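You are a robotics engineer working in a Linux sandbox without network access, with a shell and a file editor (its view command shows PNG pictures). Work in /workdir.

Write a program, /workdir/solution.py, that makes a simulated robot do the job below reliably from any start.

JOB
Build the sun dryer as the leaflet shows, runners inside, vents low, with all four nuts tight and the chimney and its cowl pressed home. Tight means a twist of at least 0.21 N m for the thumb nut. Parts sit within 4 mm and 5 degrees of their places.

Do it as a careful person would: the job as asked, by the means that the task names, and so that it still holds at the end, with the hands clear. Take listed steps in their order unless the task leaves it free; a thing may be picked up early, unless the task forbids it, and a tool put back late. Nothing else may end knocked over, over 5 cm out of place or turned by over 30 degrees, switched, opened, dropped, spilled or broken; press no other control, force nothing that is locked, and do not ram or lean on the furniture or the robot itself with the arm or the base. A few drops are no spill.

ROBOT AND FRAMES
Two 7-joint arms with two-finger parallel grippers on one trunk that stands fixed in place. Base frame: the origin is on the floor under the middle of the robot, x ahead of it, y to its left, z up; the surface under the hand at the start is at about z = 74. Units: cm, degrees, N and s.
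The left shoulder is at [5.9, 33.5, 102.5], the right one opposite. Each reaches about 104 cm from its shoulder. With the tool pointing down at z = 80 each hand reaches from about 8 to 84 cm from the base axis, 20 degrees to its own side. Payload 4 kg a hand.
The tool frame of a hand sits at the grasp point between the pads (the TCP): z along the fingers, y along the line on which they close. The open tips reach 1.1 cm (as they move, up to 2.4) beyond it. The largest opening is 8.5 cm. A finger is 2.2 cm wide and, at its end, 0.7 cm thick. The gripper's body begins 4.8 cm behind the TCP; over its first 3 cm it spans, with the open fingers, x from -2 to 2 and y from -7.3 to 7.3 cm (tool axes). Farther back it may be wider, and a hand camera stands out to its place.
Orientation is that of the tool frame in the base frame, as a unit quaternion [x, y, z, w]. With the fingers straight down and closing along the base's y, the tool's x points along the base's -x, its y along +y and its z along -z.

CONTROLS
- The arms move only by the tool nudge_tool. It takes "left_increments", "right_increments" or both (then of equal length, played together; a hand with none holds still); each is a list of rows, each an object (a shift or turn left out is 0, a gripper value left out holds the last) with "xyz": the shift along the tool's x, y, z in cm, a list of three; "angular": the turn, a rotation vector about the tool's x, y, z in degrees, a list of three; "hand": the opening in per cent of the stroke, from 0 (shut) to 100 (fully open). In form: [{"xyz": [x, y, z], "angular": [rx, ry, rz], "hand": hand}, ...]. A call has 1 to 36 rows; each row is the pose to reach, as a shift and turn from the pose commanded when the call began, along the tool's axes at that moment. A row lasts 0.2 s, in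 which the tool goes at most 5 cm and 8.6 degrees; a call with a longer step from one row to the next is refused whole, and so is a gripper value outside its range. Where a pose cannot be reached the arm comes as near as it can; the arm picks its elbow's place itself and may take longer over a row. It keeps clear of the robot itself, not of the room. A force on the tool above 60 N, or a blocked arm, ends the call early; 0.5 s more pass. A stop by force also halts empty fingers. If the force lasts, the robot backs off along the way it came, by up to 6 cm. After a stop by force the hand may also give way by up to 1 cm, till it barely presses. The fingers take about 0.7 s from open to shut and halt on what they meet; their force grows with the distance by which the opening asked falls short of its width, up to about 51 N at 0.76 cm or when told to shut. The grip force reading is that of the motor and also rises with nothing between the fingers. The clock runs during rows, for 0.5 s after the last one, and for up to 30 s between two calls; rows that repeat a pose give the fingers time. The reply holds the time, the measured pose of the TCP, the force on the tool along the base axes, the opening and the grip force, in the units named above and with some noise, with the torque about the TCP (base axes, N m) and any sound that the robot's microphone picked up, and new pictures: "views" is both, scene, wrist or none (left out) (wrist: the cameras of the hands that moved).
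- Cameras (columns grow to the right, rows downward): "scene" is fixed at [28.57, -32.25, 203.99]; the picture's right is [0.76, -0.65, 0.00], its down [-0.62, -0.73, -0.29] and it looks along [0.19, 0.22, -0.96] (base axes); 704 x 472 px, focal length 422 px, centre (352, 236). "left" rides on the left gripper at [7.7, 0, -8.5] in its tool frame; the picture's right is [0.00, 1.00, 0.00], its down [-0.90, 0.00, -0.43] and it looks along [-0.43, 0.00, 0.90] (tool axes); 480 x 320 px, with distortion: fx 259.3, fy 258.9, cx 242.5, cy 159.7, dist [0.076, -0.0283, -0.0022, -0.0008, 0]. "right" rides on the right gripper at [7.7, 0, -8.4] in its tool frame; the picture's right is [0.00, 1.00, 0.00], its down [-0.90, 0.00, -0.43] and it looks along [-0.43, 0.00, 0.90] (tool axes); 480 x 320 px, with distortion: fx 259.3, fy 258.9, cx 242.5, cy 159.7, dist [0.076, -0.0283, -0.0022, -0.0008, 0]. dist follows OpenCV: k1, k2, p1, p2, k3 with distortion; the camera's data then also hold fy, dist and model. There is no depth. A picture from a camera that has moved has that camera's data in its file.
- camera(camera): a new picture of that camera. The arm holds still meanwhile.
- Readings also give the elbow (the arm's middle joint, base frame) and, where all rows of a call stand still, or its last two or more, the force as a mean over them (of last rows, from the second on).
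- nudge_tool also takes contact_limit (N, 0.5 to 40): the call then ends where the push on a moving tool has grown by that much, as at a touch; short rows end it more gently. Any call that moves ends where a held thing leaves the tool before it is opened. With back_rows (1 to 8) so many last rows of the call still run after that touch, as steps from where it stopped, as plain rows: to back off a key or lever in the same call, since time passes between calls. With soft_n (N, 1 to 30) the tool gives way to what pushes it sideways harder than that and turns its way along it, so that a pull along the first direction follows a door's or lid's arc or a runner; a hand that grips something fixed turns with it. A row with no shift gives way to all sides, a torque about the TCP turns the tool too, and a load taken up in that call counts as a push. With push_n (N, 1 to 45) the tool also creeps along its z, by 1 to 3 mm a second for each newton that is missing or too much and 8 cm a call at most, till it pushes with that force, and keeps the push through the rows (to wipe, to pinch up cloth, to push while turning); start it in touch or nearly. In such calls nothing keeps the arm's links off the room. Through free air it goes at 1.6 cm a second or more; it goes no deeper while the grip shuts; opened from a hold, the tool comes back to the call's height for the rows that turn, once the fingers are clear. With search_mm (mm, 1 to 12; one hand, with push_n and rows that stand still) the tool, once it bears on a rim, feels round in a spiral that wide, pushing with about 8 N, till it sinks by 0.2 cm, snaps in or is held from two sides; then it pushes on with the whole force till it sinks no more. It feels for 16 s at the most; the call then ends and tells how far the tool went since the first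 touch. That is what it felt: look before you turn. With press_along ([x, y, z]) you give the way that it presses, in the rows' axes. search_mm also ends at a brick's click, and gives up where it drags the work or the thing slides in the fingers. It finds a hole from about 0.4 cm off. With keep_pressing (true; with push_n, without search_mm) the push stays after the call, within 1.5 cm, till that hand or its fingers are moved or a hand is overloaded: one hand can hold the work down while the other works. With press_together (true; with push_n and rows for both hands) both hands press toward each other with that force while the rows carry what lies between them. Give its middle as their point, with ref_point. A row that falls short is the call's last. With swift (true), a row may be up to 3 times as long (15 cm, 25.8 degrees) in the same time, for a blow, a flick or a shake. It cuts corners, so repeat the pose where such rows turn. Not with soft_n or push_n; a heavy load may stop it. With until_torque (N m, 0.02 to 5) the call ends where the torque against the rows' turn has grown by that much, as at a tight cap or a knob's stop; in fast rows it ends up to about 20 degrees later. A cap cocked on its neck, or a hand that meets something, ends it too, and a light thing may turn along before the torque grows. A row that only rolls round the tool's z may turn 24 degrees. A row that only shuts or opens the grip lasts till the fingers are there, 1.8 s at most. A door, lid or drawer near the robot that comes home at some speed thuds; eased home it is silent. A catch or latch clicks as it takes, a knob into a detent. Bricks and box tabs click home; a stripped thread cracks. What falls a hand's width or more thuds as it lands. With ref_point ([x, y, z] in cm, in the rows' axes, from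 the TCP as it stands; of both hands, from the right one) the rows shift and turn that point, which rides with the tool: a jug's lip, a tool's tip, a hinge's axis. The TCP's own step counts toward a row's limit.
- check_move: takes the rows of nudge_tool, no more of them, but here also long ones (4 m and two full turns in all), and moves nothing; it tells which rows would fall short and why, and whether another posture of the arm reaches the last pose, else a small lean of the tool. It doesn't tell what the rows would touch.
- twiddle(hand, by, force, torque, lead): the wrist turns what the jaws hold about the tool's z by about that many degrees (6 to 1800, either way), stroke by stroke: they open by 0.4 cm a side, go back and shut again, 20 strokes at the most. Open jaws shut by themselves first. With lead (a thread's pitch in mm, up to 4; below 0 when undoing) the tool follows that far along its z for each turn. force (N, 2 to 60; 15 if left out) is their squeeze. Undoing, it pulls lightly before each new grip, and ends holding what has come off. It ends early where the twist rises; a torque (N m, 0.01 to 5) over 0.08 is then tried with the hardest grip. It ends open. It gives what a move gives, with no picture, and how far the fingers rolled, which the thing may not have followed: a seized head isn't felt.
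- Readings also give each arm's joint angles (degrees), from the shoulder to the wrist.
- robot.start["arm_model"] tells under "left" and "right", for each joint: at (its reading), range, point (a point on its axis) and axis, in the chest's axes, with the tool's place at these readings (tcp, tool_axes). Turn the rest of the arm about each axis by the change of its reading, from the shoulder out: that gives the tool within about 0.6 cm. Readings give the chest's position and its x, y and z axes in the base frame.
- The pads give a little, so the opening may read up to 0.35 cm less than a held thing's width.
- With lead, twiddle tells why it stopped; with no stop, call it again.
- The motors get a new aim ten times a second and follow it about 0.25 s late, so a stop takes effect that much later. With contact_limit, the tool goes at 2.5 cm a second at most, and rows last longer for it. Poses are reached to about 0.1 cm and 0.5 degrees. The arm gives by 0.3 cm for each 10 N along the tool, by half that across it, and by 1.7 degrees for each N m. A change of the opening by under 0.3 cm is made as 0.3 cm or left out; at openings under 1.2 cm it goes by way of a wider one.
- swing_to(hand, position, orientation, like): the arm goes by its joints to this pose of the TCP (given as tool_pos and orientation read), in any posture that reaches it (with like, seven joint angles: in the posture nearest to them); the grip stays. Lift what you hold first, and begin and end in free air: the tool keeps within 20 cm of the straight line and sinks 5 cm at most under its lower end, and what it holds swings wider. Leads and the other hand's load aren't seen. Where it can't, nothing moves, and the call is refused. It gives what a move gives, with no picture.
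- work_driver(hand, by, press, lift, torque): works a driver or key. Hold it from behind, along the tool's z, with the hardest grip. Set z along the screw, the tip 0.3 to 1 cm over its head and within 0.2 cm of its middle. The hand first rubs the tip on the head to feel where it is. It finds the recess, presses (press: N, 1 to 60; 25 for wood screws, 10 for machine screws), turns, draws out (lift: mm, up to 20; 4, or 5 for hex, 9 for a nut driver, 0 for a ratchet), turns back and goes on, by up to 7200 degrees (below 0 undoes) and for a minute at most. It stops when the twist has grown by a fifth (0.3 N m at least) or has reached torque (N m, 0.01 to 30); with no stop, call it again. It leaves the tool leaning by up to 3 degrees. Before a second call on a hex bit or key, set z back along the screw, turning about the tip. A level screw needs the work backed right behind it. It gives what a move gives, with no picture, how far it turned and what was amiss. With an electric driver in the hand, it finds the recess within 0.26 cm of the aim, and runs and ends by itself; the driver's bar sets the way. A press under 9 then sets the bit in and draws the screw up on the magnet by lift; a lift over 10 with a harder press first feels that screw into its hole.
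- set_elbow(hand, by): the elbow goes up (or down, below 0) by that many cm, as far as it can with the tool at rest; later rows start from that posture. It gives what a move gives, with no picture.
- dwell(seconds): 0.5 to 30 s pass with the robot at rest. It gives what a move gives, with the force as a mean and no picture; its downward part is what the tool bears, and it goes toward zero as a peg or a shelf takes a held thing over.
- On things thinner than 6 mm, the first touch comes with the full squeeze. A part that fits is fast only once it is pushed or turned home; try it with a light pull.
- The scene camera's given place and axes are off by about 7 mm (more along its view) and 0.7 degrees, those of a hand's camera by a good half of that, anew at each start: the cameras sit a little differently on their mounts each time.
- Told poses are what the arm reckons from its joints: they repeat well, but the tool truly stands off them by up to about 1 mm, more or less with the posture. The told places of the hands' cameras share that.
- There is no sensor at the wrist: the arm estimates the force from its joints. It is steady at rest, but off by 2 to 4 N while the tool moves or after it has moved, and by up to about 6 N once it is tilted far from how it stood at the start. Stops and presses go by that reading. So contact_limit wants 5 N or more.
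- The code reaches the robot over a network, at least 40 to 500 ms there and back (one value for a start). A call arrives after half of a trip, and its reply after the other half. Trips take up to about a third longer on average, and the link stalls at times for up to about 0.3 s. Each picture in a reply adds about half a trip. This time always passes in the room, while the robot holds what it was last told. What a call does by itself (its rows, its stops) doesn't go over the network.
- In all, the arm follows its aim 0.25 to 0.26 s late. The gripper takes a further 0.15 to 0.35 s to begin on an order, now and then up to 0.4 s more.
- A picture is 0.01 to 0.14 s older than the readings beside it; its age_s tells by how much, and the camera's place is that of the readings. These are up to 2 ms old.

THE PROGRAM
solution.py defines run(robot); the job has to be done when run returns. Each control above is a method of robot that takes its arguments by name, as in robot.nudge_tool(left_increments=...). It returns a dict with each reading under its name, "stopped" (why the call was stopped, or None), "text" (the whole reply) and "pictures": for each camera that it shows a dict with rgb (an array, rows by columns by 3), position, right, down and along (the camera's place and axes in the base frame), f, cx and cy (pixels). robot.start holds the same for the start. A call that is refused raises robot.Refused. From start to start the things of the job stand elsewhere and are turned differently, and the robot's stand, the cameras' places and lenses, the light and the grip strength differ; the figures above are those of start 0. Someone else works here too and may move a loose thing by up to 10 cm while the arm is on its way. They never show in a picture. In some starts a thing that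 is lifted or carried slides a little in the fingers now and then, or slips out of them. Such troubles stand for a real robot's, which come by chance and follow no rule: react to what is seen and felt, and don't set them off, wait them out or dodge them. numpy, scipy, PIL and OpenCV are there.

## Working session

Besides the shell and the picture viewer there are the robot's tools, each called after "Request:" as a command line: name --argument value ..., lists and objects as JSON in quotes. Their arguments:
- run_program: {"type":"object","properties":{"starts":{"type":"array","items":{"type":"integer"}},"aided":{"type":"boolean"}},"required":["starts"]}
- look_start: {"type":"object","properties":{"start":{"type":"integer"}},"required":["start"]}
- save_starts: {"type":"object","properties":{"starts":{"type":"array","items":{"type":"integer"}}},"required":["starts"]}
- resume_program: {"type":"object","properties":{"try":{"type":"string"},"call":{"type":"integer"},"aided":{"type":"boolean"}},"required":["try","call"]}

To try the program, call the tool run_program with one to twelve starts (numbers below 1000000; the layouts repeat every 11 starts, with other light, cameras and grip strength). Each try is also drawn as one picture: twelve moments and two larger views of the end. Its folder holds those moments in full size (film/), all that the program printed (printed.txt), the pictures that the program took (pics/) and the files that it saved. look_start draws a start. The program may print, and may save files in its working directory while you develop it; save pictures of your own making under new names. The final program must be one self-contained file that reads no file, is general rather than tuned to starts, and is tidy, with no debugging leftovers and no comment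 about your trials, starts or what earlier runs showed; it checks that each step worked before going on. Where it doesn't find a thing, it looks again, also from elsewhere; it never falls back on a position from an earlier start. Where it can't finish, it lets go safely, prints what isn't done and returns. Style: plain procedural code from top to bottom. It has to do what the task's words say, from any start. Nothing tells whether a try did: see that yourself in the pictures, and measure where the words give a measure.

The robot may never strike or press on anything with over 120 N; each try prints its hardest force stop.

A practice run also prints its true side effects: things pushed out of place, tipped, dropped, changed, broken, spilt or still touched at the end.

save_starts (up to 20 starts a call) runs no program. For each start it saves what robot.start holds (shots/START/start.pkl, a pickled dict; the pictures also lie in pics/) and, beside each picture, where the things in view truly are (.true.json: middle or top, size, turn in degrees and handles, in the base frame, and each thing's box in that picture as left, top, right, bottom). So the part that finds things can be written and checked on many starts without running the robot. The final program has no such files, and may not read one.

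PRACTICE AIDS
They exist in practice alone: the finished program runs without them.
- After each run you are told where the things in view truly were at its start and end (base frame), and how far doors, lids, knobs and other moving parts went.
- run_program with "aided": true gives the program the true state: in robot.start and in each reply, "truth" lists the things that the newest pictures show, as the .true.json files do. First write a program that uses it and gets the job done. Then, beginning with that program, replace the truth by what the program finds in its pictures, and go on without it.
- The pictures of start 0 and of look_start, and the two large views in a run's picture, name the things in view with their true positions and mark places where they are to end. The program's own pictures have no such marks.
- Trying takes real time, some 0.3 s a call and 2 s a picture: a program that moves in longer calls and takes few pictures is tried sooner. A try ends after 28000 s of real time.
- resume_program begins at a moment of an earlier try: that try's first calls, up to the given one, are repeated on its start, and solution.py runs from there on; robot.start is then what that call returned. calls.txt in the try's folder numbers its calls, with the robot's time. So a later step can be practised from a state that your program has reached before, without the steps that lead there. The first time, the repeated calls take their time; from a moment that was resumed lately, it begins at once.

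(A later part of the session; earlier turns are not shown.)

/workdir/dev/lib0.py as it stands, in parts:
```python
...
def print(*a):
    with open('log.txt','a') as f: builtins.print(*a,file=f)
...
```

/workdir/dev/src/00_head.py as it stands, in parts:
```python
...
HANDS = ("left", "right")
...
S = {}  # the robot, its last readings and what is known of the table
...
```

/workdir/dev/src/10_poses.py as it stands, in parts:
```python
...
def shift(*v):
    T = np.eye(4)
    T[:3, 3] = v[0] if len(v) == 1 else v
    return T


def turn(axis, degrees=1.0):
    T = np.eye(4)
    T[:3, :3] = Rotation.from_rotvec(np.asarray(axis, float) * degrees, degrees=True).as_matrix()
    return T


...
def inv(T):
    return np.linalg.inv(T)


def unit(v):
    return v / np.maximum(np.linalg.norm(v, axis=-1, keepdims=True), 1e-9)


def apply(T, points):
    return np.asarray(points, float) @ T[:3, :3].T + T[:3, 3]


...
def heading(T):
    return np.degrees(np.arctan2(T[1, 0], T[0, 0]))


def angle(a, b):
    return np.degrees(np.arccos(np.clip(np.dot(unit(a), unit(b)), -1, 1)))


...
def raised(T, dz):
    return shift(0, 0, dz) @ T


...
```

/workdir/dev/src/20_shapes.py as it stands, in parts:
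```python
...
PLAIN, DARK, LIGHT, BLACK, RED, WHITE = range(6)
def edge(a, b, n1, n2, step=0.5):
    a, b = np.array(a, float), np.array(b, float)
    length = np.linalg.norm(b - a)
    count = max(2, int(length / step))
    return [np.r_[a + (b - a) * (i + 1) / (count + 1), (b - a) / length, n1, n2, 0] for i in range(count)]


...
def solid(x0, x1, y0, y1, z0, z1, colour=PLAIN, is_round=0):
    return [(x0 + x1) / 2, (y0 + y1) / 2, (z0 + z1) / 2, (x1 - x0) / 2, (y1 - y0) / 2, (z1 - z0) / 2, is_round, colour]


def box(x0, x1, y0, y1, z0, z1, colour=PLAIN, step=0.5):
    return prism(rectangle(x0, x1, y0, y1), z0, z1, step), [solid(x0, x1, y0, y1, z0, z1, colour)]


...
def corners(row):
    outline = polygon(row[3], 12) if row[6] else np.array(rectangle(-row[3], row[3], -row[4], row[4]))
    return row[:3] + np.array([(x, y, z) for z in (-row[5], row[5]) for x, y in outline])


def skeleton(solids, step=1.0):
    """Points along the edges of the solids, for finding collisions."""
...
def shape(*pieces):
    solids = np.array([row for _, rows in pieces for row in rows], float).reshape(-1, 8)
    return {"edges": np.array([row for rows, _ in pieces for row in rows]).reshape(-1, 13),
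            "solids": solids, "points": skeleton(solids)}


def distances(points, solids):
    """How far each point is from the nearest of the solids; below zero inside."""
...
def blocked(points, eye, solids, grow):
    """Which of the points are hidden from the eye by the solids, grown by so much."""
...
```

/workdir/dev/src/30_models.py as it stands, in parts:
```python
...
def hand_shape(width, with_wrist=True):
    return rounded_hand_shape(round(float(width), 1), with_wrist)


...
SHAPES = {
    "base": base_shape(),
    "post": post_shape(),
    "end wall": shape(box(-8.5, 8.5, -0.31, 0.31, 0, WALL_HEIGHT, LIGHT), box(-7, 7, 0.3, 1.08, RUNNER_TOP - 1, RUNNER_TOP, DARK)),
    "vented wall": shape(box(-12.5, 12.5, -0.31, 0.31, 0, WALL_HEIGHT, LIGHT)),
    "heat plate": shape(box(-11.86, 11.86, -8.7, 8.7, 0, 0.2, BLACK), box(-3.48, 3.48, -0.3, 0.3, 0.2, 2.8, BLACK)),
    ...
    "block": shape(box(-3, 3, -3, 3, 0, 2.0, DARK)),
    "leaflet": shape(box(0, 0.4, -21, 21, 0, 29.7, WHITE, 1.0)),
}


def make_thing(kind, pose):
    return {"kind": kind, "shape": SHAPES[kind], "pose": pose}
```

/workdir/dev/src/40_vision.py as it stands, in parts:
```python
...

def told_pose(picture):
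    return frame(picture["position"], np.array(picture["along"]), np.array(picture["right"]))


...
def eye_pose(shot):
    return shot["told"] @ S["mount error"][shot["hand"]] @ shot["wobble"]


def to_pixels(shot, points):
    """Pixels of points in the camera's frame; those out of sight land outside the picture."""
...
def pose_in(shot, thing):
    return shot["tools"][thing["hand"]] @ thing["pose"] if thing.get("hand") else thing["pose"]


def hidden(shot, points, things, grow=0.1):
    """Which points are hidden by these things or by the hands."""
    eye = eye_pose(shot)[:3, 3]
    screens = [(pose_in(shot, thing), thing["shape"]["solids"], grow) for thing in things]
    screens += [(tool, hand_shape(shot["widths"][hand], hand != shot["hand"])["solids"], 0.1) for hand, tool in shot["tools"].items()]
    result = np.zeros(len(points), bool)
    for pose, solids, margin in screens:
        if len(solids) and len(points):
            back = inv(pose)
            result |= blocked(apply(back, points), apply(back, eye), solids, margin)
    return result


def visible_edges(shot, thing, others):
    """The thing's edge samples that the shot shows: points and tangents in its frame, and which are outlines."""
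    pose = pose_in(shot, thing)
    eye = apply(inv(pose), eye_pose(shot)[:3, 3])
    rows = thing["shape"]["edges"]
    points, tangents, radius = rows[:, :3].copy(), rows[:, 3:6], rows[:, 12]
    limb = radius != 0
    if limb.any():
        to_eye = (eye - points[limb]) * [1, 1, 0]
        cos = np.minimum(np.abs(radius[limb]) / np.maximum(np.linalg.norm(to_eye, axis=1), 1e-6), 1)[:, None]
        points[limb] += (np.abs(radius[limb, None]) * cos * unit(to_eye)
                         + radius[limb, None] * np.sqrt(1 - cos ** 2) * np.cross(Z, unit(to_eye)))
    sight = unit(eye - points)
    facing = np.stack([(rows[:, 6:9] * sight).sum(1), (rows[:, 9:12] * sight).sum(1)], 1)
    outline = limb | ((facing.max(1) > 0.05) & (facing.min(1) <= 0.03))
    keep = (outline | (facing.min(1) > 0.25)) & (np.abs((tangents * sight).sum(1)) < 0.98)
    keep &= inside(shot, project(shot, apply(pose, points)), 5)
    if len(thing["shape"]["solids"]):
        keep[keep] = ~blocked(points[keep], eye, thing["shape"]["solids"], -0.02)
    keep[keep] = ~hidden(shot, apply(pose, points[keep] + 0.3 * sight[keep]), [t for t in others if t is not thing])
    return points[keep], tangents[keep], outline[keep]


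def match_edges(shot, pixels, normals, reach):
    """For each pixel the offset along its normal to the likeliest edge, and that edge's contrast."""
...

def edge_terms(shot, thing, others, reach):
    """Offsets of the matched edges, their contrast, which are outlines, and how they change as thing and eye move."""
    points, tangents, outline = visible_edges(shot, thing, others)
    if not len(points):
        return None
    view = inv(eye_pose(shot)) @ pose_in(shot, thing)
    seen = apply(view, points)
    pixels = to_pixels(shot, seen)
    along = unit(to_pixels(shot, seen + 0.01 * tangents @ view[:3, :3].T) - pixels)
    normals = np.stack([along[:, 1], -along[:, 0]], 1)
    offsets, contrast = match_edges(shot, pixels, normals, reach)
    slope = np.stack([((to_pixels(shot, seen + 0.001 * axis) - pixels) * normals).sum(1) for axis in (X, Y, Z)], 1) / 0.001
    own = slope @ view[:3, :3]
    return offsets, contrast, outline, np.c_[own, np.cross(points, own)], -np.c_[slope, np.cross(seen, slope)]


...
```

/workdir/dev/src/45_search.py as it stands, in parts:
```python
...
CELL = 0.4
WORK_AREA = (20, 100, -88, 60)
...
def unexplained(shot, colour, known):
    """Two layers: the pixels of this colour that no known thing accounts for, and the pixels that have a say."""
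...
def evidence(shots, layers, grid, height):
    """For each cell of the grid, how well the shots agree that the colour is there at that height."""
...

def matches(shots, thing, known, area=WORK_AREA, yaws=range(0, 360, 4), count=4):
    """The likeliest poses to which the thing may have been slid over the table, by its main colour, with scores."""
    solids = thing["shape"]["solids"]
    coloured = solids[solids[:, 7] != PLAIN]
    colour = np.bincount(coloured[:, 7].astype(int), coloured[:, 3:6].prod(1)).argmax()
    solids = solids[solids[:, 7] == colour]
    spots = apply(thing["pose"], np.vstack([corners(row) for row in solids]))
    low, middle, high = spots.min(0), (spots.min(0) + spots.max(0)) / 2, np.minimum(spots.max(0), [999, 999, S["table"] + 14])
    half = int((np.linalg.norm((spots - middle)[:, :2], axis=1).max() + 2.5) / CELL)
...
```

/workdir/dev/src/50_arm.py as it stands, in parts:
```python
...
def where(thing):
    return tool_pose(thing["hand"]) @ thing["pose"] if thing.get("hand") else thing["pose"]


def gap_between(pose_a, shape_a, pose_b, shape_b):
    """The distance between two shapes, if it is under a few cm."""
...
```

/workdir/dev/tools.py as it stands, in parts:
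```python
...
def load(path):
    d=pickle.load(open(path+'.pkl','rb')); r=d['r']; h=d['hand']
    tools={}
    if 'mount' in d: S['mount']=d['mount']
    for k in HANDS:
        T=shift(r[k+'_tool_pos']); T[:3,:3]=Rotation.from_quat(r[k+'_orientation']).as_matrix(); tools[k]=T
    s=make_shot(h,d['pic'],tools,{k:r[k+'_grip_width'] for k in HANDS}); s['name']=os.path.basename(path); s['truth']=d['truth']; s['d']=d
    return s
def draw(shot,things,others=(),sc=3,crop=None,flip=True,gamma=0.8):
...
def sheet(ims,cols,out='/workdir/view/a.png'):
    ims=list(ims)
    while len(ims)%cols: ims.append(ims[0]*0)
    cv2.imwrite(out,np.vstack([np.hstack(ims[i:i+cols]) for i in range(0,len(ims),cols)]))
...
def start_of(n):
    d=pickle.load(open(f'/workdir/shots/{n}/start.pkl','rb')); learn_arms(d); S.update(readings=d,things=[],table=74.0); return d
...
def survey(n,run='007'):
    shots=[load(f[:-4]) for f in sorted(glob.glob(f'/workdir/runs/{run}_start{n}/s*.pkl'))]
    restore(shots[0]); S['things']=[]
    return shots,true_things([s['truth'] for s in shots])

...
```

```bash
cd /workdir; python3 - <<'EOF'
p='/workdir/dev/src/40_vision.py'; s=open(p).read()
a=s.index('def hidden('); b=s.index('def visible_edges')
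s=s[:a]+'''def hidden(shot, points, things, grow=0.1):
    """Which points are hidden by these things or by the hands."""
    eye = eye_pose(shot)[:3, 3]
    screens = [(pose_in(shot, thing), thing["shape"], grow) for thing in things]
    screens += [(tool, hand_shape(shot["widths"][hand], hand != shot["hand"]), 0.1) for hand, tool in shot["tools"].items()]
    result = np.zeros(len(points), bool)
    for pose, body, margin in screens:
        back = inv(pose)
        own_points, own_eye = apply(back, points), apply(back, eye)
        behind = ~result & blocked(own_points, own_eye, body["bounds"], margin)
        if behind.any():
            result[behind] = blocked(own_points[behind], own_eye, body["solids"], margin)
    return result


'''+s[b:]
s=s.replace('''    if len(thing["shape"]["solids"]):
        keep[keep] = ~blocked(points[keep], eye, thing["shape"]["solids"], -0.02)
    keep[keep] = ~hidden(shot, apply(pose, points[keep] + 0.3 * sight[keep]), [t for t in others if t is not thing])
''','''    if keep.any():
        keep[keep] = ~blocked(points[keep], eye, thing["shape"]["solids"], -0.02)
        keep[keep] = ~hidden(shot, apply(pose, points[keep] + 0.3 * sight[keep]), without(others, [thing]))
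''')
a=s.index('def edge_terms(')
s=s[:a]+'''def edge_terms(shot, thing, samples, reach):
    """Offsets of the matched edges, their contrast, the points in the camera's frame and how the offsets change as these move."""
    points, tangents, _ = samples
    view = inv(eye_pose(shot)) @ pose_in(shot, thing)
    seen = apply(view, points)
    pixels = to_pixels(shot, seen)
    along = unit(to_pixels(shot, seen + 0.01 * tangents @ view[:3, :3].T) - pixels)
    normals = np.stack([along[:, 1], -along[:, 0]], 1)
    slope = np.stack([((to_pixels(shot, seen + 0.001 * axis) - pixels) * normals).sum(1) for axis in (X, Y, Z)], 1) / 0.001
    return *match_edges(shot, pixels, normals, reach), seen, slope


def leverage(points, slope, pivot):
    """How the offsets change as the points are shifted along and turned about the pivot's axes."""
    slope = slope @ pivot[:3, :3]
    return np.c_[slope, np.cross(apply(inv(pivot), points), slope)]


def fit(shots, loose, others=(), reaches=(8, 5, 3, 2, 2), wobble=None, mount=None, anchors=()):
    """Moves rigid groups of things, given as (things, play), till their edges lie on those in the shots.

    A play is how far a pose may be off, along and about the axes of the table or of the tool that holds it. With
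    wobble each shot's camera but the first may be off by such a play too, and with mount the cameras on their mounts.
    Anchors are measured but stay put. Each thing notes the share of its outline that was seen.
    """
    blocks = [(group, play, np.eye(4) if group[0].get("hand") else shift(group[0]["pose"][:3, 3])) for group, play in loose]
    blocks += [([shot], wobble, None) for shot in shots[1:] if wobble] + [([hand], mount, None) for hand in HANDS if mount]
    stiffness = np.array([1 / np.maximum(np.r_[play[:3], np.radians(play[3:])], 1e-5) ** 2 for _, play, _ in blocks]).ravel()
    things = list({id(thing): thing for group in [anchors] + [group for group, _ in loose] for thing in group}.values())
    others = without(others, things) + things
    drift = np.zeros(len(stiffness))
    for round_, reach in enumerate(reaches):
        if round_ % 2 == 0:
            pairs = [(shot, thing, visible_edges(shot, thing, others)) for shot in shots for thing in things]
        rows, offsets, weights = [], [], []
        found = {id(thing): np.zeros(2) for thing in things}
        for shot, thing, samples in pairs:
            if not len(outline := samples[2]):
                continue
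            offset, contrast, seen, slope = edge_terms(shot, thing, samples, reach)
            row = np.zeros((len(offset), len(blocks), 6))
            for i, (group, _, pivot) in enumerate(blocks):
                if among(thing, group):
                    row[:, i] = leverage(seen, slope, inv(eye_pose(shot)) @ pose_in(shot, {**thing, "pose": pivot}))
                elif group[0] is shot["hand"] or (group[0] is shot and thing.get("hand") != shot["hand"]):
                    row[:, i] = -leverage(seen, slope, np.eye(4))
            rows.append(row.reshape(len(offset), -1))
            offsets.append(offset)
            weights.append(np.clip((contrast - 1.5) / 8, 0, 1) * np.where(outline, 1, 0.5 if reach <= 3 else 0.1))
            found[id(thing)] += (outline & (contrast > 3) & (np.abs(offset) < 1)).sum(), outline.sum()
        for thing in things:
            thing["seen"] = found[id(thing)][0] / (found[id(thing)][1] + 4)
        if not rows or not blocks:
            break
        rows, offsets, weights = np.vstack(rows), np.concatenate(offsets), np.concatenate(weights)
        step = np.zeros(len(stiffness))
        for scale in np.geomspace(0.6 * reach, 0.2 * reach, 6):
            weight = weights / (1 + ((offsets - rows @ step) / scale) ** 2) ** 2 * 4 / reach ** 2
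            step = np.linalg.solve((rows.T * weight) @ rows + np.diag(stiffness), (rows.T * weight) @ offsets - stiffness * drift)
        drift += step
        for (group, _, pivot), change in zip(blocks, map(twist, step.reshape(-1, 6))):
            for member in group:
                if pivot is not None:
                    member["pose"] = pivot @ change @ inv(pivot) @ member["pose"]
                elif member in HANDS:
                    S["mount error"][member] = S["mount error"][member] @ change
                else:
                    member["wobble"] = member["wobble"] @ change


'''
s=s.replace('''group[0] is shot["hand"] or (group[0] is shot and thing.get("hand") != shot["hand"])''','''group == [shot["hand"]] or (among(shot, group) and thing.get("hand") != shot["hand"])''')
s=s.replace('''def told_pose(''','''def among(thing, things):
    return any(thing is other for other in things)


def without(things, left_out):
    return [thing for thing in things if not among(thing, left_out)]


def told_pose(''')
open(p,'w').write(s)

p='/workdir/dev/src/20_shapes.py'; s=open(p).read()
s=s.replace('''    return {"edges": np.array([row for rows, _ in pieces for row in rows]).reshape(-1, 13),
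            "solids": solids, "points": skeleton(solids)}''','''    points = skeleton(solids)
    return {"edges": np.array([row for rows, _ in pieces for row in rows]).reshape(-1, 13), "solids": solids, "points": points,
            "bounds": np.array([solid(*np.c_[points.min(0), points.max(0)].ravel())])}''')
open(p,'w').write(s)

p='/workdir/dev/src/30_models.py'; s=open(p).read()
s=s.replace('''    "leaflet": shape(box(0, 0.4, -21, 21, 0, 29.7, WHITE, 1.0)),
''','''    "leaflet": shape((edge((0, -21, 0), (0, 21, 0), -X, 0 * Z, 1) + [row for y in (-21, 21) for row in edge((0, y, 0), (10.2, y, 27.9), -X, 0 * Z, 1)],
                      [solid(0.1 + 0.364 * z, 12, -21, 21, z, z + 4, WHITE) for z in range(0, 28, 4)])),
''')
open(p,'w').write(s)

p='/workdir/dev/src/45_search.py'; s=open(p).read()
a=s.index('def matches(')
s=s[:a]+'''def cells(x0, x1, y0, y1):
    return np.stack(np.meshgrid(np.arange(x0, x1, CELL), np.arange(y0, y1, CELL)), -1)


def find_table(shots):
    """The outline of the green table top."""
    grid = cells(*WORK_AREA)
    green = evidence(shots, [unexplained(shot, PLAIN, []) for shot in shots], grid, S["table"]) > 0.8
    S["table top"] = cv2.convexHull(grid[ndimage.binary_opening(green, np.ones((7, 7)))].astype(np.float32))


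def inside_table(point):
    return cv2.pointPolygonTest(S["table top"], (float(point[0]), float(point[1])), True)


def matches(shots, group, known, area, yaws, count):
    """The likeliest ways in which a rigid group may have been slid over the table, by its main colour, with scores."""
    coloured = np.array([row for thing in group for row in thing["shape"]["solids"] if row[7] != PLAIN])
    colour = np.bincount(coloured[:, 7].astype(int), coloured[:, 3:6].prod(1)).argmax()
    bodies = [(thing["pose"], thing["shape"]["solids"][thing["shape"]["solids"][:, 7] == colour]) for thing in group]
    spots = np.vstack([apply(pose, corners(row)) for pose, solids in bodies for row in solids])
    middle = (spots.min(0) + spots.max(0))[:2] / 2
    half = int((np.linalg.norm(spots[:, :2] - middle, axis=1).max() + 2.5) / CELL)
    own = CELL * np.stack(np.meshgrid(*2 * [np.arange(-half, half + 1)]), -1) + middle
    heights = np.linspace(min(spots[:, 2].max(), S["table"] + 14) - 0.1, spots[:, 2].min() + 0.1, 2 + min(12, int(np.ptp(spots[:, 2]))))
    slices = [np.any([distances(apply(inv(pose), np.c_[own.reshape(-1, 2), np.full(own.size // 2, z)]), solids) < 0.1
                      for pose, solids in bodies], 0) for z in heights]
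    wide = np.flatnonzero(np.sum(slices, 1) > 0.6 * np.sum(slices, 1).max())
    layers = [unexplained(shot, colour, known) for shot in shots]
    grid = cells(*(np.array(area) + half * CELL * np.array([-1, 1, -1, 1])))
    sections = []
    for i in wide[np.unique(np.linspace(0, 0.7 * len(wide), 3).astype(int))]:
        body = slices[i].reshape(own.shape[:2])
        filled = body | (ndimage.binary_closing(body, np.ones((9, 9))) & (body.sum() * CELL ** 2 > 30))
        outside = ndimage.distance_transform_edt(~filled) * CELL
        band = (outside > 0.7) & (outside < 2)
        sections.append((evidence(shots, layers, grid, heights[i]), (body / body.sum() - band / band.sum()).astype(np.float32)))
    scores = [np.mean([cv2.filter2D(seen, -1, cv2.warpAffine(pattern, cv2.getRotationMatrix2D((half, half), -yaw, 1), pattern.shape))
                       for seen, pattern in sections], 0)[half:-half, half:-half] for yaw in yaws]
    best, best_yaw, grid = np.max(scores, 0), np.array(yaws)[np.argmax(scores, 0)], grid[half:-half, half:-half]
    found = []
    while len(found) < count and best.max() > max([0.15] + [0.6 * score for _, score in found]):
        cell = np.unravel_index(best.argmax(), best.shape)
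        if inside_table(grid[cell]) > -0.5:
            found.append((shift(*grid[cell], 0) @ turn(Z, best_yaw[cell]) @ shift(*-middle, 0), float(best[cell])))
        best[np.linalg.norm(grid - grid[cell], axis=2) < 2.5] = -1
    return found


def lying(kind, tilt):
    """The pose in which a thing of this kind touches the table, tipped by so many degrees."""
    pose = turn(Y, tilt)
    return raised(pose, S["table"] - apply(pose, SHAPES[kind]["points"])[:, 2].min())


def tipped(thing):
    return angle(where(thing)[:3, 2], Z)


def locate(shots, group, area=WORK_AREA, count=3):
    """Searches the area for a group of things and gives them the poses that fit best. Says whether they were found."""
    known = without(S["things"], group)
    kind = group[0]["kind"]
    small = kind in REST_TILTS and len(group) == 1
    rests = [[lying(kind, tilt)] for tilt in REST_TILTS[kind]] if small else [[thing["pose"] for thing in group]]
    best = (0, None)
    for poses in rests:
        trial = [{**thing, "pose": pose} for thing, pose in zip(group, poses)]
        is_round = small and tipped(trial[0]) % 179 < 1
        for move, score in matches(shots, trial, known, area, [0] if is_round else range(0, 360, 12 if small else 4), count):
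            for flip in (0,) if is_round or kind not in ("lid", "chimney", "thermometer") else (0, 180):
                moved = [{**thing, "pose": move @ thing["pose"]} for thing in trial]
                pivot = shift(apply(moved[0]["pose"], SHAPES[kind]["bounds"][0, :3]))
                moved[0]["pose"] = pivot @ turn(Z, flip) @ inv(pivot) @ moved[0]["pose"]
                play = (0.7, 0.7, 0.6, 2, 2, 20) if small else (1, 1, 0.1, 0.3, 0.3, 4)
                fit(shots, [(moved, play)], known, (7, 5, 3, 2, 1.5) if small else (9, 7, 5, 3, 2, 1.5))
                overlap = min(gap_between(a["pose"], a["shape"], where(b), b["shape"]) for a in moved for b in known) if known else 0
                merit = np.mean([thing["seen"] for thing in moved]) + 0.5 * score + min(overlap + 0.6, 0)
                best = max(best, (merit, moved), key=lambda choice: choice[0])
    if best[0] > 0.65:
        for thing, moved in zip(group, best[1]):
            thing.update(moved, merit=best[0])
    return best[0] > 0.65


'''
open(p,'w').write(s)
p='/workdir/dev/src/30_models.py'; s=open(p).read()
s=s.replace('''

def make_thing''','''REST_TILTS = {"nut": (0, 180, 90), "chimney": (92, 0), "cowl": (0,), "thermometer": (0, 47)}  # how the small parts come to lie


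def make_thing''')
open(p,'w').write(s)
EOF
cat > dev/t.py <<'EOF'
from tools import *
import time
def group(kind):
    T=74
    if kind=='posts': return [make_thing('post',shift(0,y,T+2.6)) for y in (-7.8,-2.6,2.6,7.8)]
    if kind=='walls': return [make_thing(k,shift(0,y,T+.8)) for k,y in (('end wall',5.1),('end wall',1.7),('vented wall',-1.7),('vented wall',-5.1))]
    return [make_thing(kind,shift(0,0,T+2.4*(kind=='base')))]
for n in map(int,sys.argv[1:]):
    shots,th=survey(n); line=''; find_table(shots)
    for kind in ['base','lid','heat plate','screen','screen','leaflet','posts','walls','nut','nut','nut','nut','chimney','cowl','thermometer','nut stand','block']:
        t0=time.time(); g=group(kind)
        ok=locate(shots,g,count=1 if kind in('base','lid','heat plate','screen','nut') else 3)
        if not ok: line+=kind+' FAIL; '; continue
        S['things']+=g
        if kind=='base': fit(shots,[(g,(1,1,.3,.3,.3,3))],[],(12,8,5,3,2,2),wobble=(.05,.05,.05,.1,.1,.1),mount=(.4,.4,.4,1,1,1))
        t=g[min(1,len(g)-1)]; d=[(np.linalg.norm(o['pose'][:2,3]-t['pose'][:2,3]),(heading(o['pose'])-heading(t['pose'])+180)%360-180) for o in th if o['kind']==t['kind']]
        e='e%.1f/%d'%min(d) if d and kind!='nut' else '%.0f,%.0f,%.1f'%tuple(t['pose'][:3,3]-[0,0,74])
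        if kind in REST_TILTS: e+=' t%d'%tipped(t)
        line+=f"{kind[:5]} {t['merit']:.2f} {e} [{time.time()-t0:.0f}]; "
    print(n,line)
    pickle.dump(([(t['kind'],t['pose']) for t in S['things']],S['mount error']),open(f'/workdir/view/found{n}.pk','wb'))
EOF
cd dev; export OMP_NUM_THREADS=1 OPENBLAS_NUM_THREADS=1; time (python3 t.py 0 1 2 3 4 > /tmp/a.txt & python3 t.py 5 7 8 9 10; wait; cat /tmp/a.txt)
```

```text
5 base 1.02 e0.0/179 [2]; lid 1.36 e0.1/0 [2]; heat  1.39 e0.1/-179 [1]; scree 1.34 e0.0/0 [2]; scree 1.27 e0.0/179 [2]; leaflet FAIL; posts 0.91 e0.0/179 [2]; walls 0.97 e0.3/0 [2]; nut 1.33 70,-2,0.2 t0 [1]; nut 1.35 76,12,0.3 t0 [1]; nut 1.31 55,10,1.4 t0 [1]; nut 1.23 36,6,0.2 t0 [1]; chimn 1.27 45,-41,2.1 t92 [1]; cowl 1.27 37,-32,0.2 t0 [0]; therm 1.13 e0.1/96 t2 [1]; nut s 1.25 50,9,0.2 [2]; block 1.34 36,-5,0.2 [2]; 
7 base 0.88 e0.1/0 [2]; lid 1.37 e0.0/0 [2]; heat  1.39 e0.1/179 [1]; scree 1.24 e0.0/179 [2]; scree 1.29 e0.1/179 [2]; leaflet FAIL; posts 0.97 e0.1/179 [2]; walls 1.00 e0.2/0 [2]; nut 1.35 56,18,0.0 t0 [1]; nut 1.27 34,-7,0.0 t0 [1]; nut 1.22 44,10,1.2 t0 [1]; nut 1.27 71,11,0.0 t0 [1]; chimn 1.13 31,-20,1.9 t92 [1]; cowl 1.31 27,-11,-0.0 t0 [0]; therm 1.24 e49.7/-22 t51 [1]; nut s 1.27 53,11,-0.0 [2]; block 1.21 31,0,0.0 [2]; 
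8 base 0.92 e0.1/179 [2]; lid 1.27 e0.0/0 [2]; heat  1.27 e0.1/179 [1]; scree 1.28 e0.2/179 [2]; scree 1.36 e0.2/179 [2]; leaflet FAIL; posts 1.00 e0.1/179 [2]; walls 0.97 e0.3/0 [3]; nut 1.36 67,18,-0.0 t0 [1]; nut 1.30 55,27,-0.0 t0 [1]; nut 1.33 79,17,0.0 t0 [1]; nut 1.07 33,11,-0.4 t0 [1]; chimn 1.24 33,-17,1.8 t92 [1]; cowl 1.30 31,-5,-0.1 t0 [0]; therm 0.88 e0.9/97 t0 [1]; nut s 1.32 45,15,-0.1 [2]; block 1.35 29,4,-0.0 [2]; 
9 base 0.90 e0.1/179 [2]; lid 1.29 e0.0/0 [2]; heat  1.35 e0.1/-179 [1]; scree 1.29 e0.1/-179 [2]; scree 1.32 e0.1/179 [2]; leaflet FAIL; posts 1.28 e0.0/0 [2]; walls 0.95 e0.3/0 [3]; nut 1.36 73,-4,0.3 t1 [1]; nut 1.34 62,-0,0.2 t0 [1]; nut 1.34 62,-8,0.2 t1 [1]; nut 1.27 33,3,0.2 t0 [1]; chimn 1.26 24,-29,2.2 t92 [1]; cowl 1.26 25,-42,0.2 t0 [0]; therm 1.14 e1.2/-69 t48 [1]; nut s 1.18 48,1,0.1 [2]; block 1.25 28,-21,0.1 [2]; 
10 base 0.88 e0.1/179 [2]; lid 1.36 e0.1/0 [2]; heat  1.35 e0.1/-179 [1]; scree 1.31 e0.0/0 [2]; scree 1.17 e0.1/0 [2]; leaflet FAIL; posts 0.97 e0.1/179 [2]; walls FAIL; nut 1.26 67,7,0.3 t0 [1]; nut 1.30 61,8,0.2 t0 [1]; nut 1.24 29,-3,0.1 t0 [1]; nut 1.20 36,1,0.2 t0 [1]; chimn 1.24 37,-47,2.1 t92 [1]; cowl 1.27 35,-34,0.1 t0 [0]; therm 1.19 e0.1/-73 t0 [1]; nut s 1.19 58,1,0.2 [2]; block 1.39 36,-10,0.1 [2]; 
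0 base 0.88 e0.0/0 [2]; lid 1.34 e0.1/0 [2]; heat  1.38 e0.2/-179 [1]; scree 1.26 e0.1/-179 [2]; scree 1.27 e0.1/-179 [2]; leaflet FAIL; posts 1.16 e0.1/0 [2]; walls 0.93 e0.2/0 [3]; nut 1.34 78,20,-0.1 t0 [1]; nut 1.33 54,16,-0.2 t0 [1]; nut 1.28 47,13,1.0 t0 [1]; nut 1.01 25,11,-0.0 t0 [1]; chimn 1.27 42,-35,1.7 t92 [1]; cowl 1.31 30,-13,-0.3 t0 [0]; therm 1.24 e0.1/-134 t1 [1]; nut s 1.25 53,11,-0.2 [2]; block 1.17 32,0,-0.1 [2]; 
1 base 0.86 e0.1/179 [2]; lid 1.37 e0.1/0 [2]; heat  1.39 e0.1/-179 [1]; scree 1.33 e0.0/-179 [2]; scree 1.31 e0.0/-179 [2]; leaflet FAIL; posts 1.21 e0.0/0 [2]; walls 0.98 e0.2/0 [3]; nut 1.27 76,17,-0.2 t0 [1]; nut 1.32 69,8,-0.2 t0 [1]; nut 1.00 25,13,-0.3 t0 [1]; nut 1.23 46,14,-0.2 t0 [1]; chimn 1.25 33,-24,1.7 t92 [1]; cowl 1.27 34,12,-0.3 t0 [0]; therm 1.04 e0.1/-162 t1 [1]; nut s 1.33 57,14,-0.2 [2]; block 1.18 32,-0,-0.1 [2]; 
2 base 1.00 e0.0/179 [2]; lid 1.36 e0.1/0 [2]; heat  1.39 e0.1/0 [1]; scree 1.29 e0.1/0 [2]; scree 1.30 e0.1/0 [2]; leaflet FAIL; posts 0.97 e0.0/179 [2]; walls 0.93 e0.2/0 [3]; nut 1.34 76,2,0.1 t0 [1]; nut 1.35 75,11,0.2 t0 [1]; nut 1.23 35,3,-0.0 t0 [1]; nut 1.18 42,14,-0.0 t0 [1]; chimn 1.24 31,-44,1.9 t91 [1]; cowl 1.22 25,-33,0.3 t0 [0]; therm 1.23 e0.1/-5 t0 [1]; nut s 1.29 53,6,-0.0 [2]; block 1.29 31,-5,-0.0 [2]; 
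3 base 0.81 e0.1/0 [2]; lid 1.30 e0.1/0 [2]; heat  1.35 e0.1/0 [1]; scree 1.25 e0.1/0 [2]; scree 1.22 e0.2/179 [2]; leaflet FAIL; posts 1.00 e0.1/179 [2]; walls 0.82 e0.2/0 [2]; nut 1.39 68,-3,0.1 t0 [1]; nut 1.33 62,11,0.1 t0 [1]; nut 1.37 75,3,0.0 t0 [1]; nut 1.25 34,6,0.0 t0 [1]; chimn 1.14 31,-12,1.9 t92 [1]; cowl 1.27 29,-37,0.0 t0 [0]; therm 1.23 e0.2/120 t0 [1]; nut s 1.27 53,6,-0.0 [2]; block 1.28 32,-5,0.1 [2]; 
4 base 0.95 e0.0/179 [2]; lid 1.35 e0.0/0 [2]; heat  1.39 e0.0/0 [1]; scree 1.22 e0.1/0 [2]; scree 1.16 e0.0/0 [2]; leaflet FAIL; posts 1.24 e0.1/0 [2]; walls 0.93 e0.2/0 [3]; nut 1.34 68,2,0.0 t0 [1]; nut 1.32 62,8,0.0 t0 [1]; nut 1.03 25,14,0.0 t0 [1]; nut FAIL; chimn 1.18 35,-10,1.9 t92 [1]; cowl 1.32 31,-21,0.0 t0 [0]; therm 1.04 e0.2/93 t0 [1]; nut s 1.31 50,6,-0.0 [2]; block 1.27 31,-5,0.0 [2]; 
real	2m1.274s
user	3m58.453s
sys	0m1.898s
```

```bash
cd /workdir; cat > dev/t.py <<'EOF'
from tools import *
for n in (7,4):
    shots,th=survey(n); find_table(shots)
    f,S['mount error']=pickle.load(open(f'/workdir/view/found{n}.pk','rb')); S['things']=[make_thing(*t) for t in f if t[0]!='thermometer']
    g=[make_thing('leaflet',shift(0,0,74))]
    for mv,sc in matches(shots,g,S['things'],WORK_AREA,range(0,360,4),4): print(mv[:3,3],heading(mv),sc)
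sheet([draw(shots[i],S['things'],sc=1.3) for i in (0,3,10,6,13,8)],3)
EOF
cd dev; python3 t.py
```

```text
[90.85 36.    0.  ] 180.0 0.22705043852329254
[90.85 33.2   0.  ] 180.0 0.21285253763198853
[74.765 36.422  0.   ] -4.0000000000000195 0.19236016273498535
[90.85 30.4   0.  ] 180.0 0.18792998790740967
[92.435 22.378  0.   ] 176.0 0.22862285375595093
[89.65 22.4   0.  ] 180.0 0.21580718457698822
[74.765 21.178  0.   ] 4.0 0.20932631194591522
[91.235 20.822  0.   ] -176.00000000000003 0.19795973598957062
```

View /workdir/view/a.png

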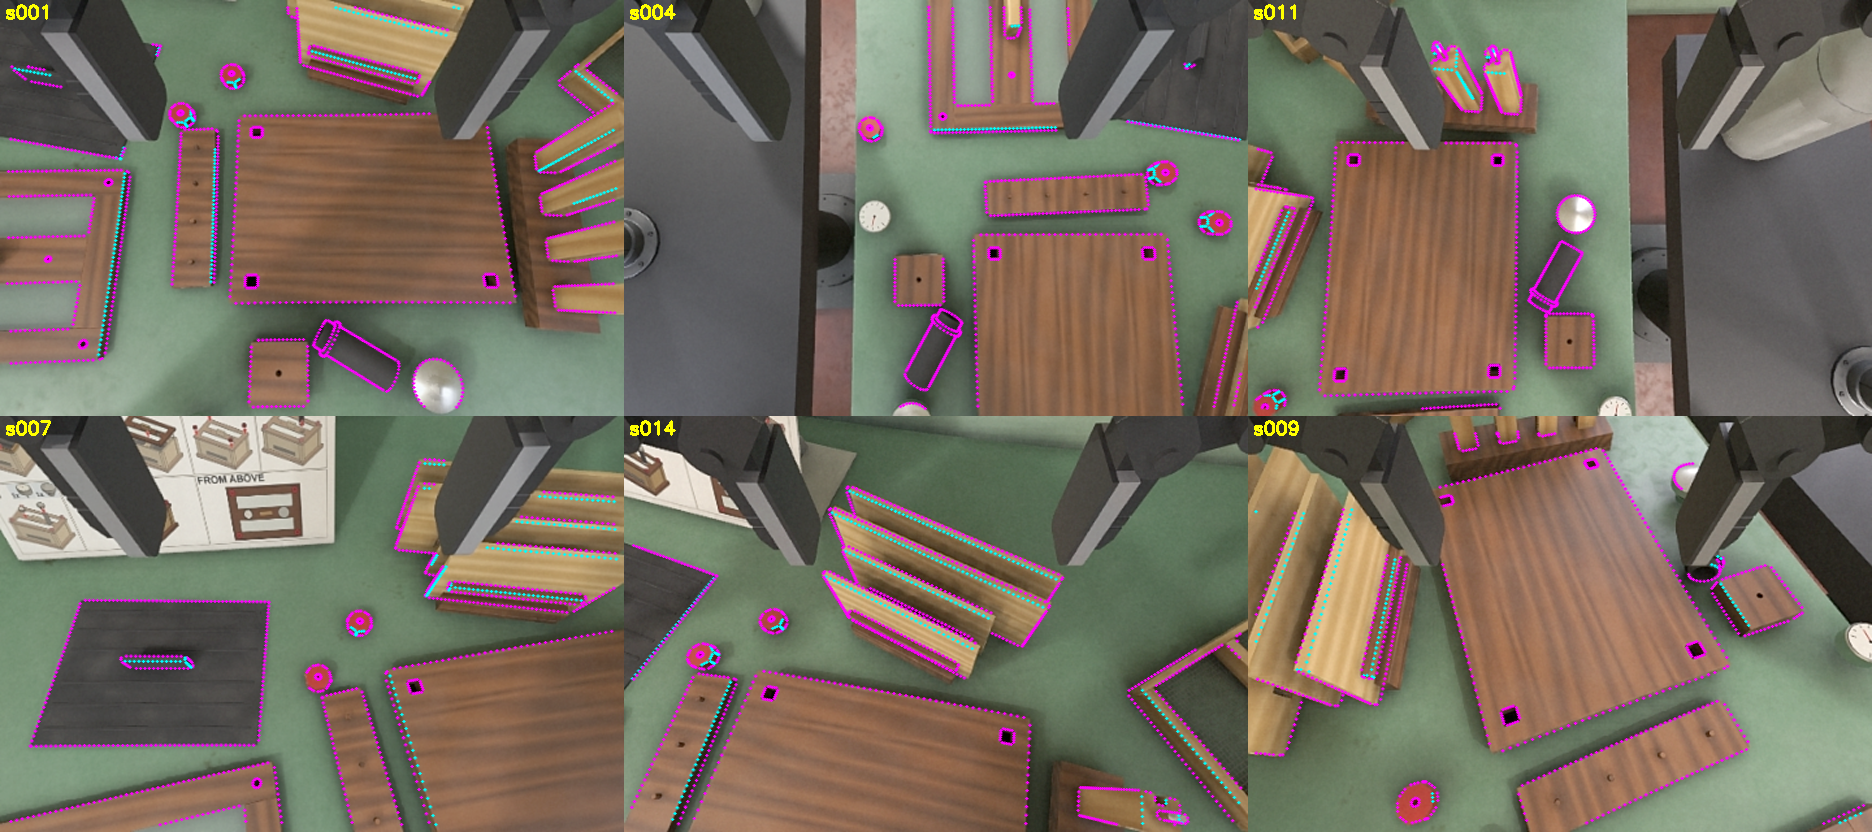

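```bash
cd /workdir; python3 - <<'EOF'
p='/workdir/dev/src/30_models.py'; s=open(p).read()
s=s.replace('''[solid(0.1 + 0.364 * z, 12, -21, 21, z, z + 4, WHITE) for z in range(0, 28, 4)])),''','''[solid(0, 10, -21, 21, 0, 0.3, WHITE)] + [solid(0.364 * z, 12, -21, 21, z, z + 4) for z in range(0, 28, 4)])),''')
open(p,'w').write(s)
p='/workdir/dev/src/45_search.py'; s=open(p).read()
s=s.replace('kind not in ("lid", "chimney", "thermometer")','kind not in ("lid", "chimney", "thermometer", "leaflet")')
open(p,'w').write(s)
EOF
cat > dev/t.py <<'EOF'
from tools import *
for n in (0,1,2,3,4,5,7,8,9,10):
    shots,th=survey(n); find_table(shots)
    f,S['mount error']=pickle.load(open(f'/workdir/view/found{n}.pk','rb')); S['things']=[make_thing(*t) for t in f if t[0]!='thermometer']
    g=[make_thing('leaflet',shift(0,0,74))]
    print(n,[(mv[:2,3].round().tolist(),round(heading(mv)),round(sc,2)) for mv,sc in matches(shots,g,S['things'],WORK_AREA,range(0,360,4),3)],locate(shots,g),g[0]['pose'][:3,3],heading(g[0]['pose']),g[0].get('merit'))
im=[cv2.resize(start_of(n)['pictures']['scene']['rgb'][:,:,::-1],(940,630),interpolation=cv2.INTER_CUBIC) for n in (4,15,6,17)]
sheet(im,2)
EOF
cd dev; python3 t.py
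```

```text
0 [([94.0, 30.0], 16, 0.37), ([101.0, 35.0], -172, 0.32), ([94.0, 28.0], -172, 0.31)] False [ 0.  0. 74.] 0.0 None
1 [([102.0, 28.0], -176, 0.31), ([94.0, 28.0], -176, 0.29), ([85.0, 36.0], 0, 0.29)] True [85.462 34.786 74.01 ] -0.42140438270668507 0.8482349785147133
2 [([84.0, 29.0], 0, 0.34), ([84.0, 24.0], 0, 0.33), ([102.0, 29.0], -168, 0.33)] True [84.174 23.992 74.012] 0.019687053968632604 1.0655358734697398
3 [([89.0, 37.0], 0, 0.37), ([89.0, 30.0], 0, 0.37), ([91.0, 34.0], 8, 0.35)] False [ 0.  0. 74.] 0.0 None
4 [([93.0, 26.0], 4, 0.34), ([103.0, 19.0], -172, 0.31), ([101.0, 29.0], -172, 0.3)] False [ 0.  0. 74.] 0.0 None
5 [([90.0, 28.0], 0, 0.38), ([90.0, 34.0], 0, 0.37), ([90.0, 25.0], 0, 0.35)] True [90.159 27.698 74.   ] 0.20350817164374355 1.133418382293936
7 [([91.0, 38.0], 176, 0.27), ([88.0, 26.0], 0, 0.26), ([98.0, 29.0], 176, 0.26)] False [ 0.  0. 74.] 0.0 None
8 [([103.0, 31.0], -176, 0.31), ([95.0, 32.0], -176, 0.3), ([103.0, 28.0], -176, 0.27)] False [ 0.  0. 74.] 0.0 None
9 [([95.0, 12.0], 176, 0.38), ([95.0, 14.0], 176, 0.35), ([88.0, 12.0], 0, 0.34)] False [ 0.  0. 74.] 0.0 None
10 [([100.0, 19.0], -176, 0.34), ([100.0, 15.0], -176, 0.29), ([100.0, 12.0], -176, 0.28)] True [90.173 18.149 74.029] 1.7288962787405309 1.0811896979808808
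```

View /workdir/view/a.png

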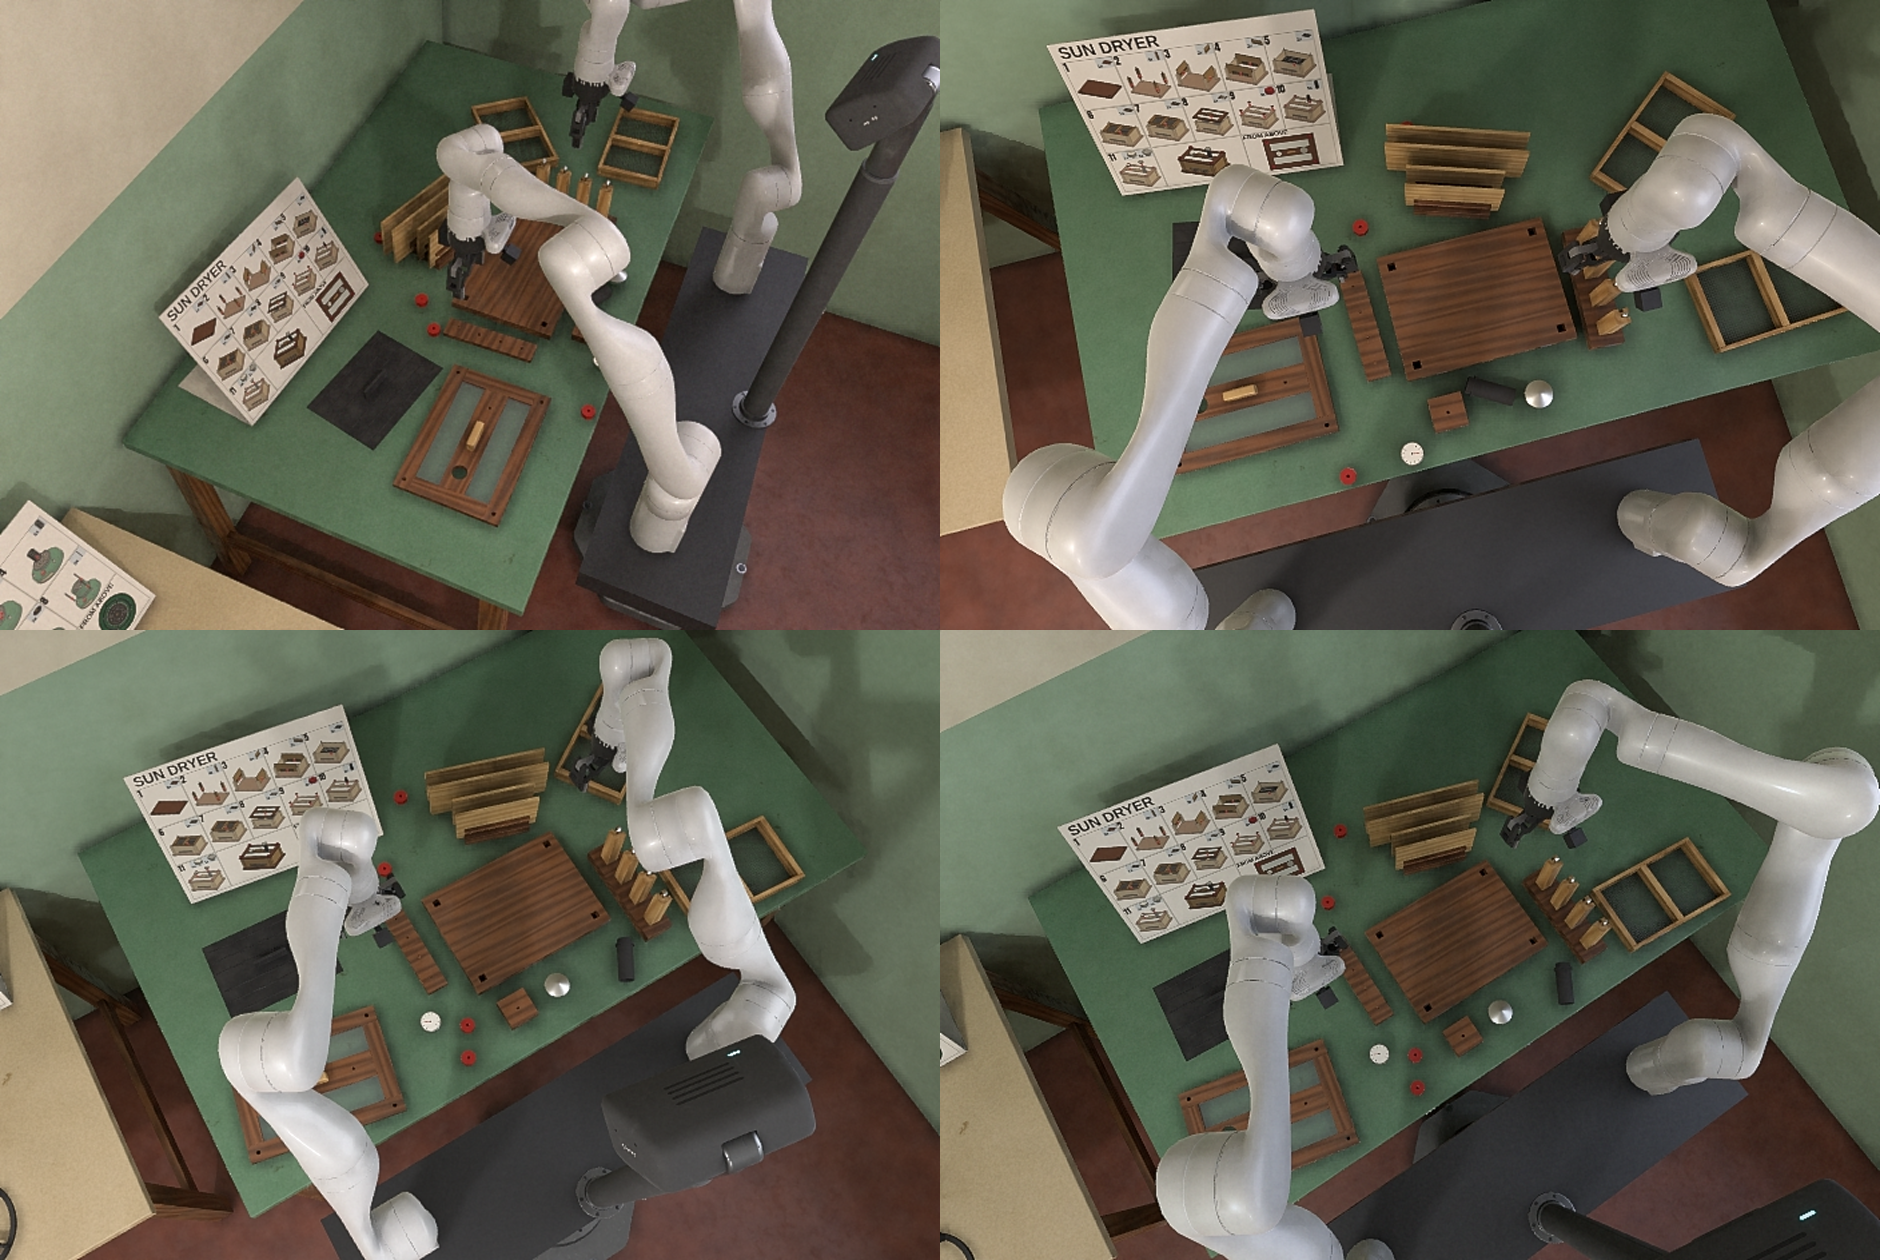

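```bash
cd /workdir; sed -i 's/\[solid(0, 10, -21, 21, 0, 0.3, WHITE)\]/[solid(0, 1.6, -21, 21, 0, 0.3, WHITE)]/' dev/src/30_models.py; cd dev; sed -i '$d' t.py; sed -i '$d' t.py; python3 t.py
```

```text
0 [([86.0, 28.0], 0, 0.56), ([86.0, 31.0], 0, 0.52), ([86.0, 34.0], 0, 0.5)] True [85.719 27.706 74.006] 1.4306197807121168 1.1532918078989922
1 [([86.0, 30.0], 0, 0.5), ([86.0, 32.0], -4, 0.46), ([86.0, 27.0], 0, 0.45)] True [85.488 29.384 74.008] -1.0154614529568669 1.0963916555990147
2 [([84.0, 24.0], 0, 0.56), ([84.0, 21.0], 0, 0.51), ([84.0, 26.0], 0, 0.51)] True [84.18  23.985 74.006] 0.027741083170130524 1.150067112233379
3 [([83.0, 31.0], -4, 0.51), ([83.0, 34.0], -4, 0.5), ([84.0, 28.0], 176, 0.48)] True [82.495 30.59  74.021] -2.0699442345206642 1.2208207699290492
4 [([84.0, 23.0], -8, 0.56), ([84.0, 26.0], -8, 0.54), ([85.0, 29.0], -8, 0.51)] True [83.889 23.184 74.011] -6.411808050046464 1.2413313466947056
5 [([90.0, 28.0], 0, 0.59), ([90.0, 30.0], 0, 0.53), ([90.0, 25.0], 0, 0.53)] True [90.161 27.698 73.999] 0.2026976779632529 1.236392066962477
7 [([83.0, 37.0], 176, 0.47), ([82.0, 34.0], -4, 0.47), ([83.0, 32.0], 176, 0.43)] True [81.472 34.608 73.989] -1.3944647429938815 1.020136832399706
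8 [([86.0, 32.0], 0, 0.49), ([86.0, 29.0], 0, 0.45), ([86.0, 35.0], -4, 0.44)] True [85.96  31.845 74.005] -0.345505950377186 0.9644599388627445
9 [([79.0, 12.0], -4, 0.56), ([79.0, 15.0], -8, 0.52), ([80.0, 18.0], -8, 0.5)] True [78.644 12.248 74.054] -4.720931626786148 1.2033881250069225
10 [([90.0, 18.0], 0, 0.57), ([90.0, 21.0], 0, 0.53), ([90.0, 16.0], 0, 0.51)] True [90.208 18.144 74.005] 1.7047062503540718 1.1860279987884472
```

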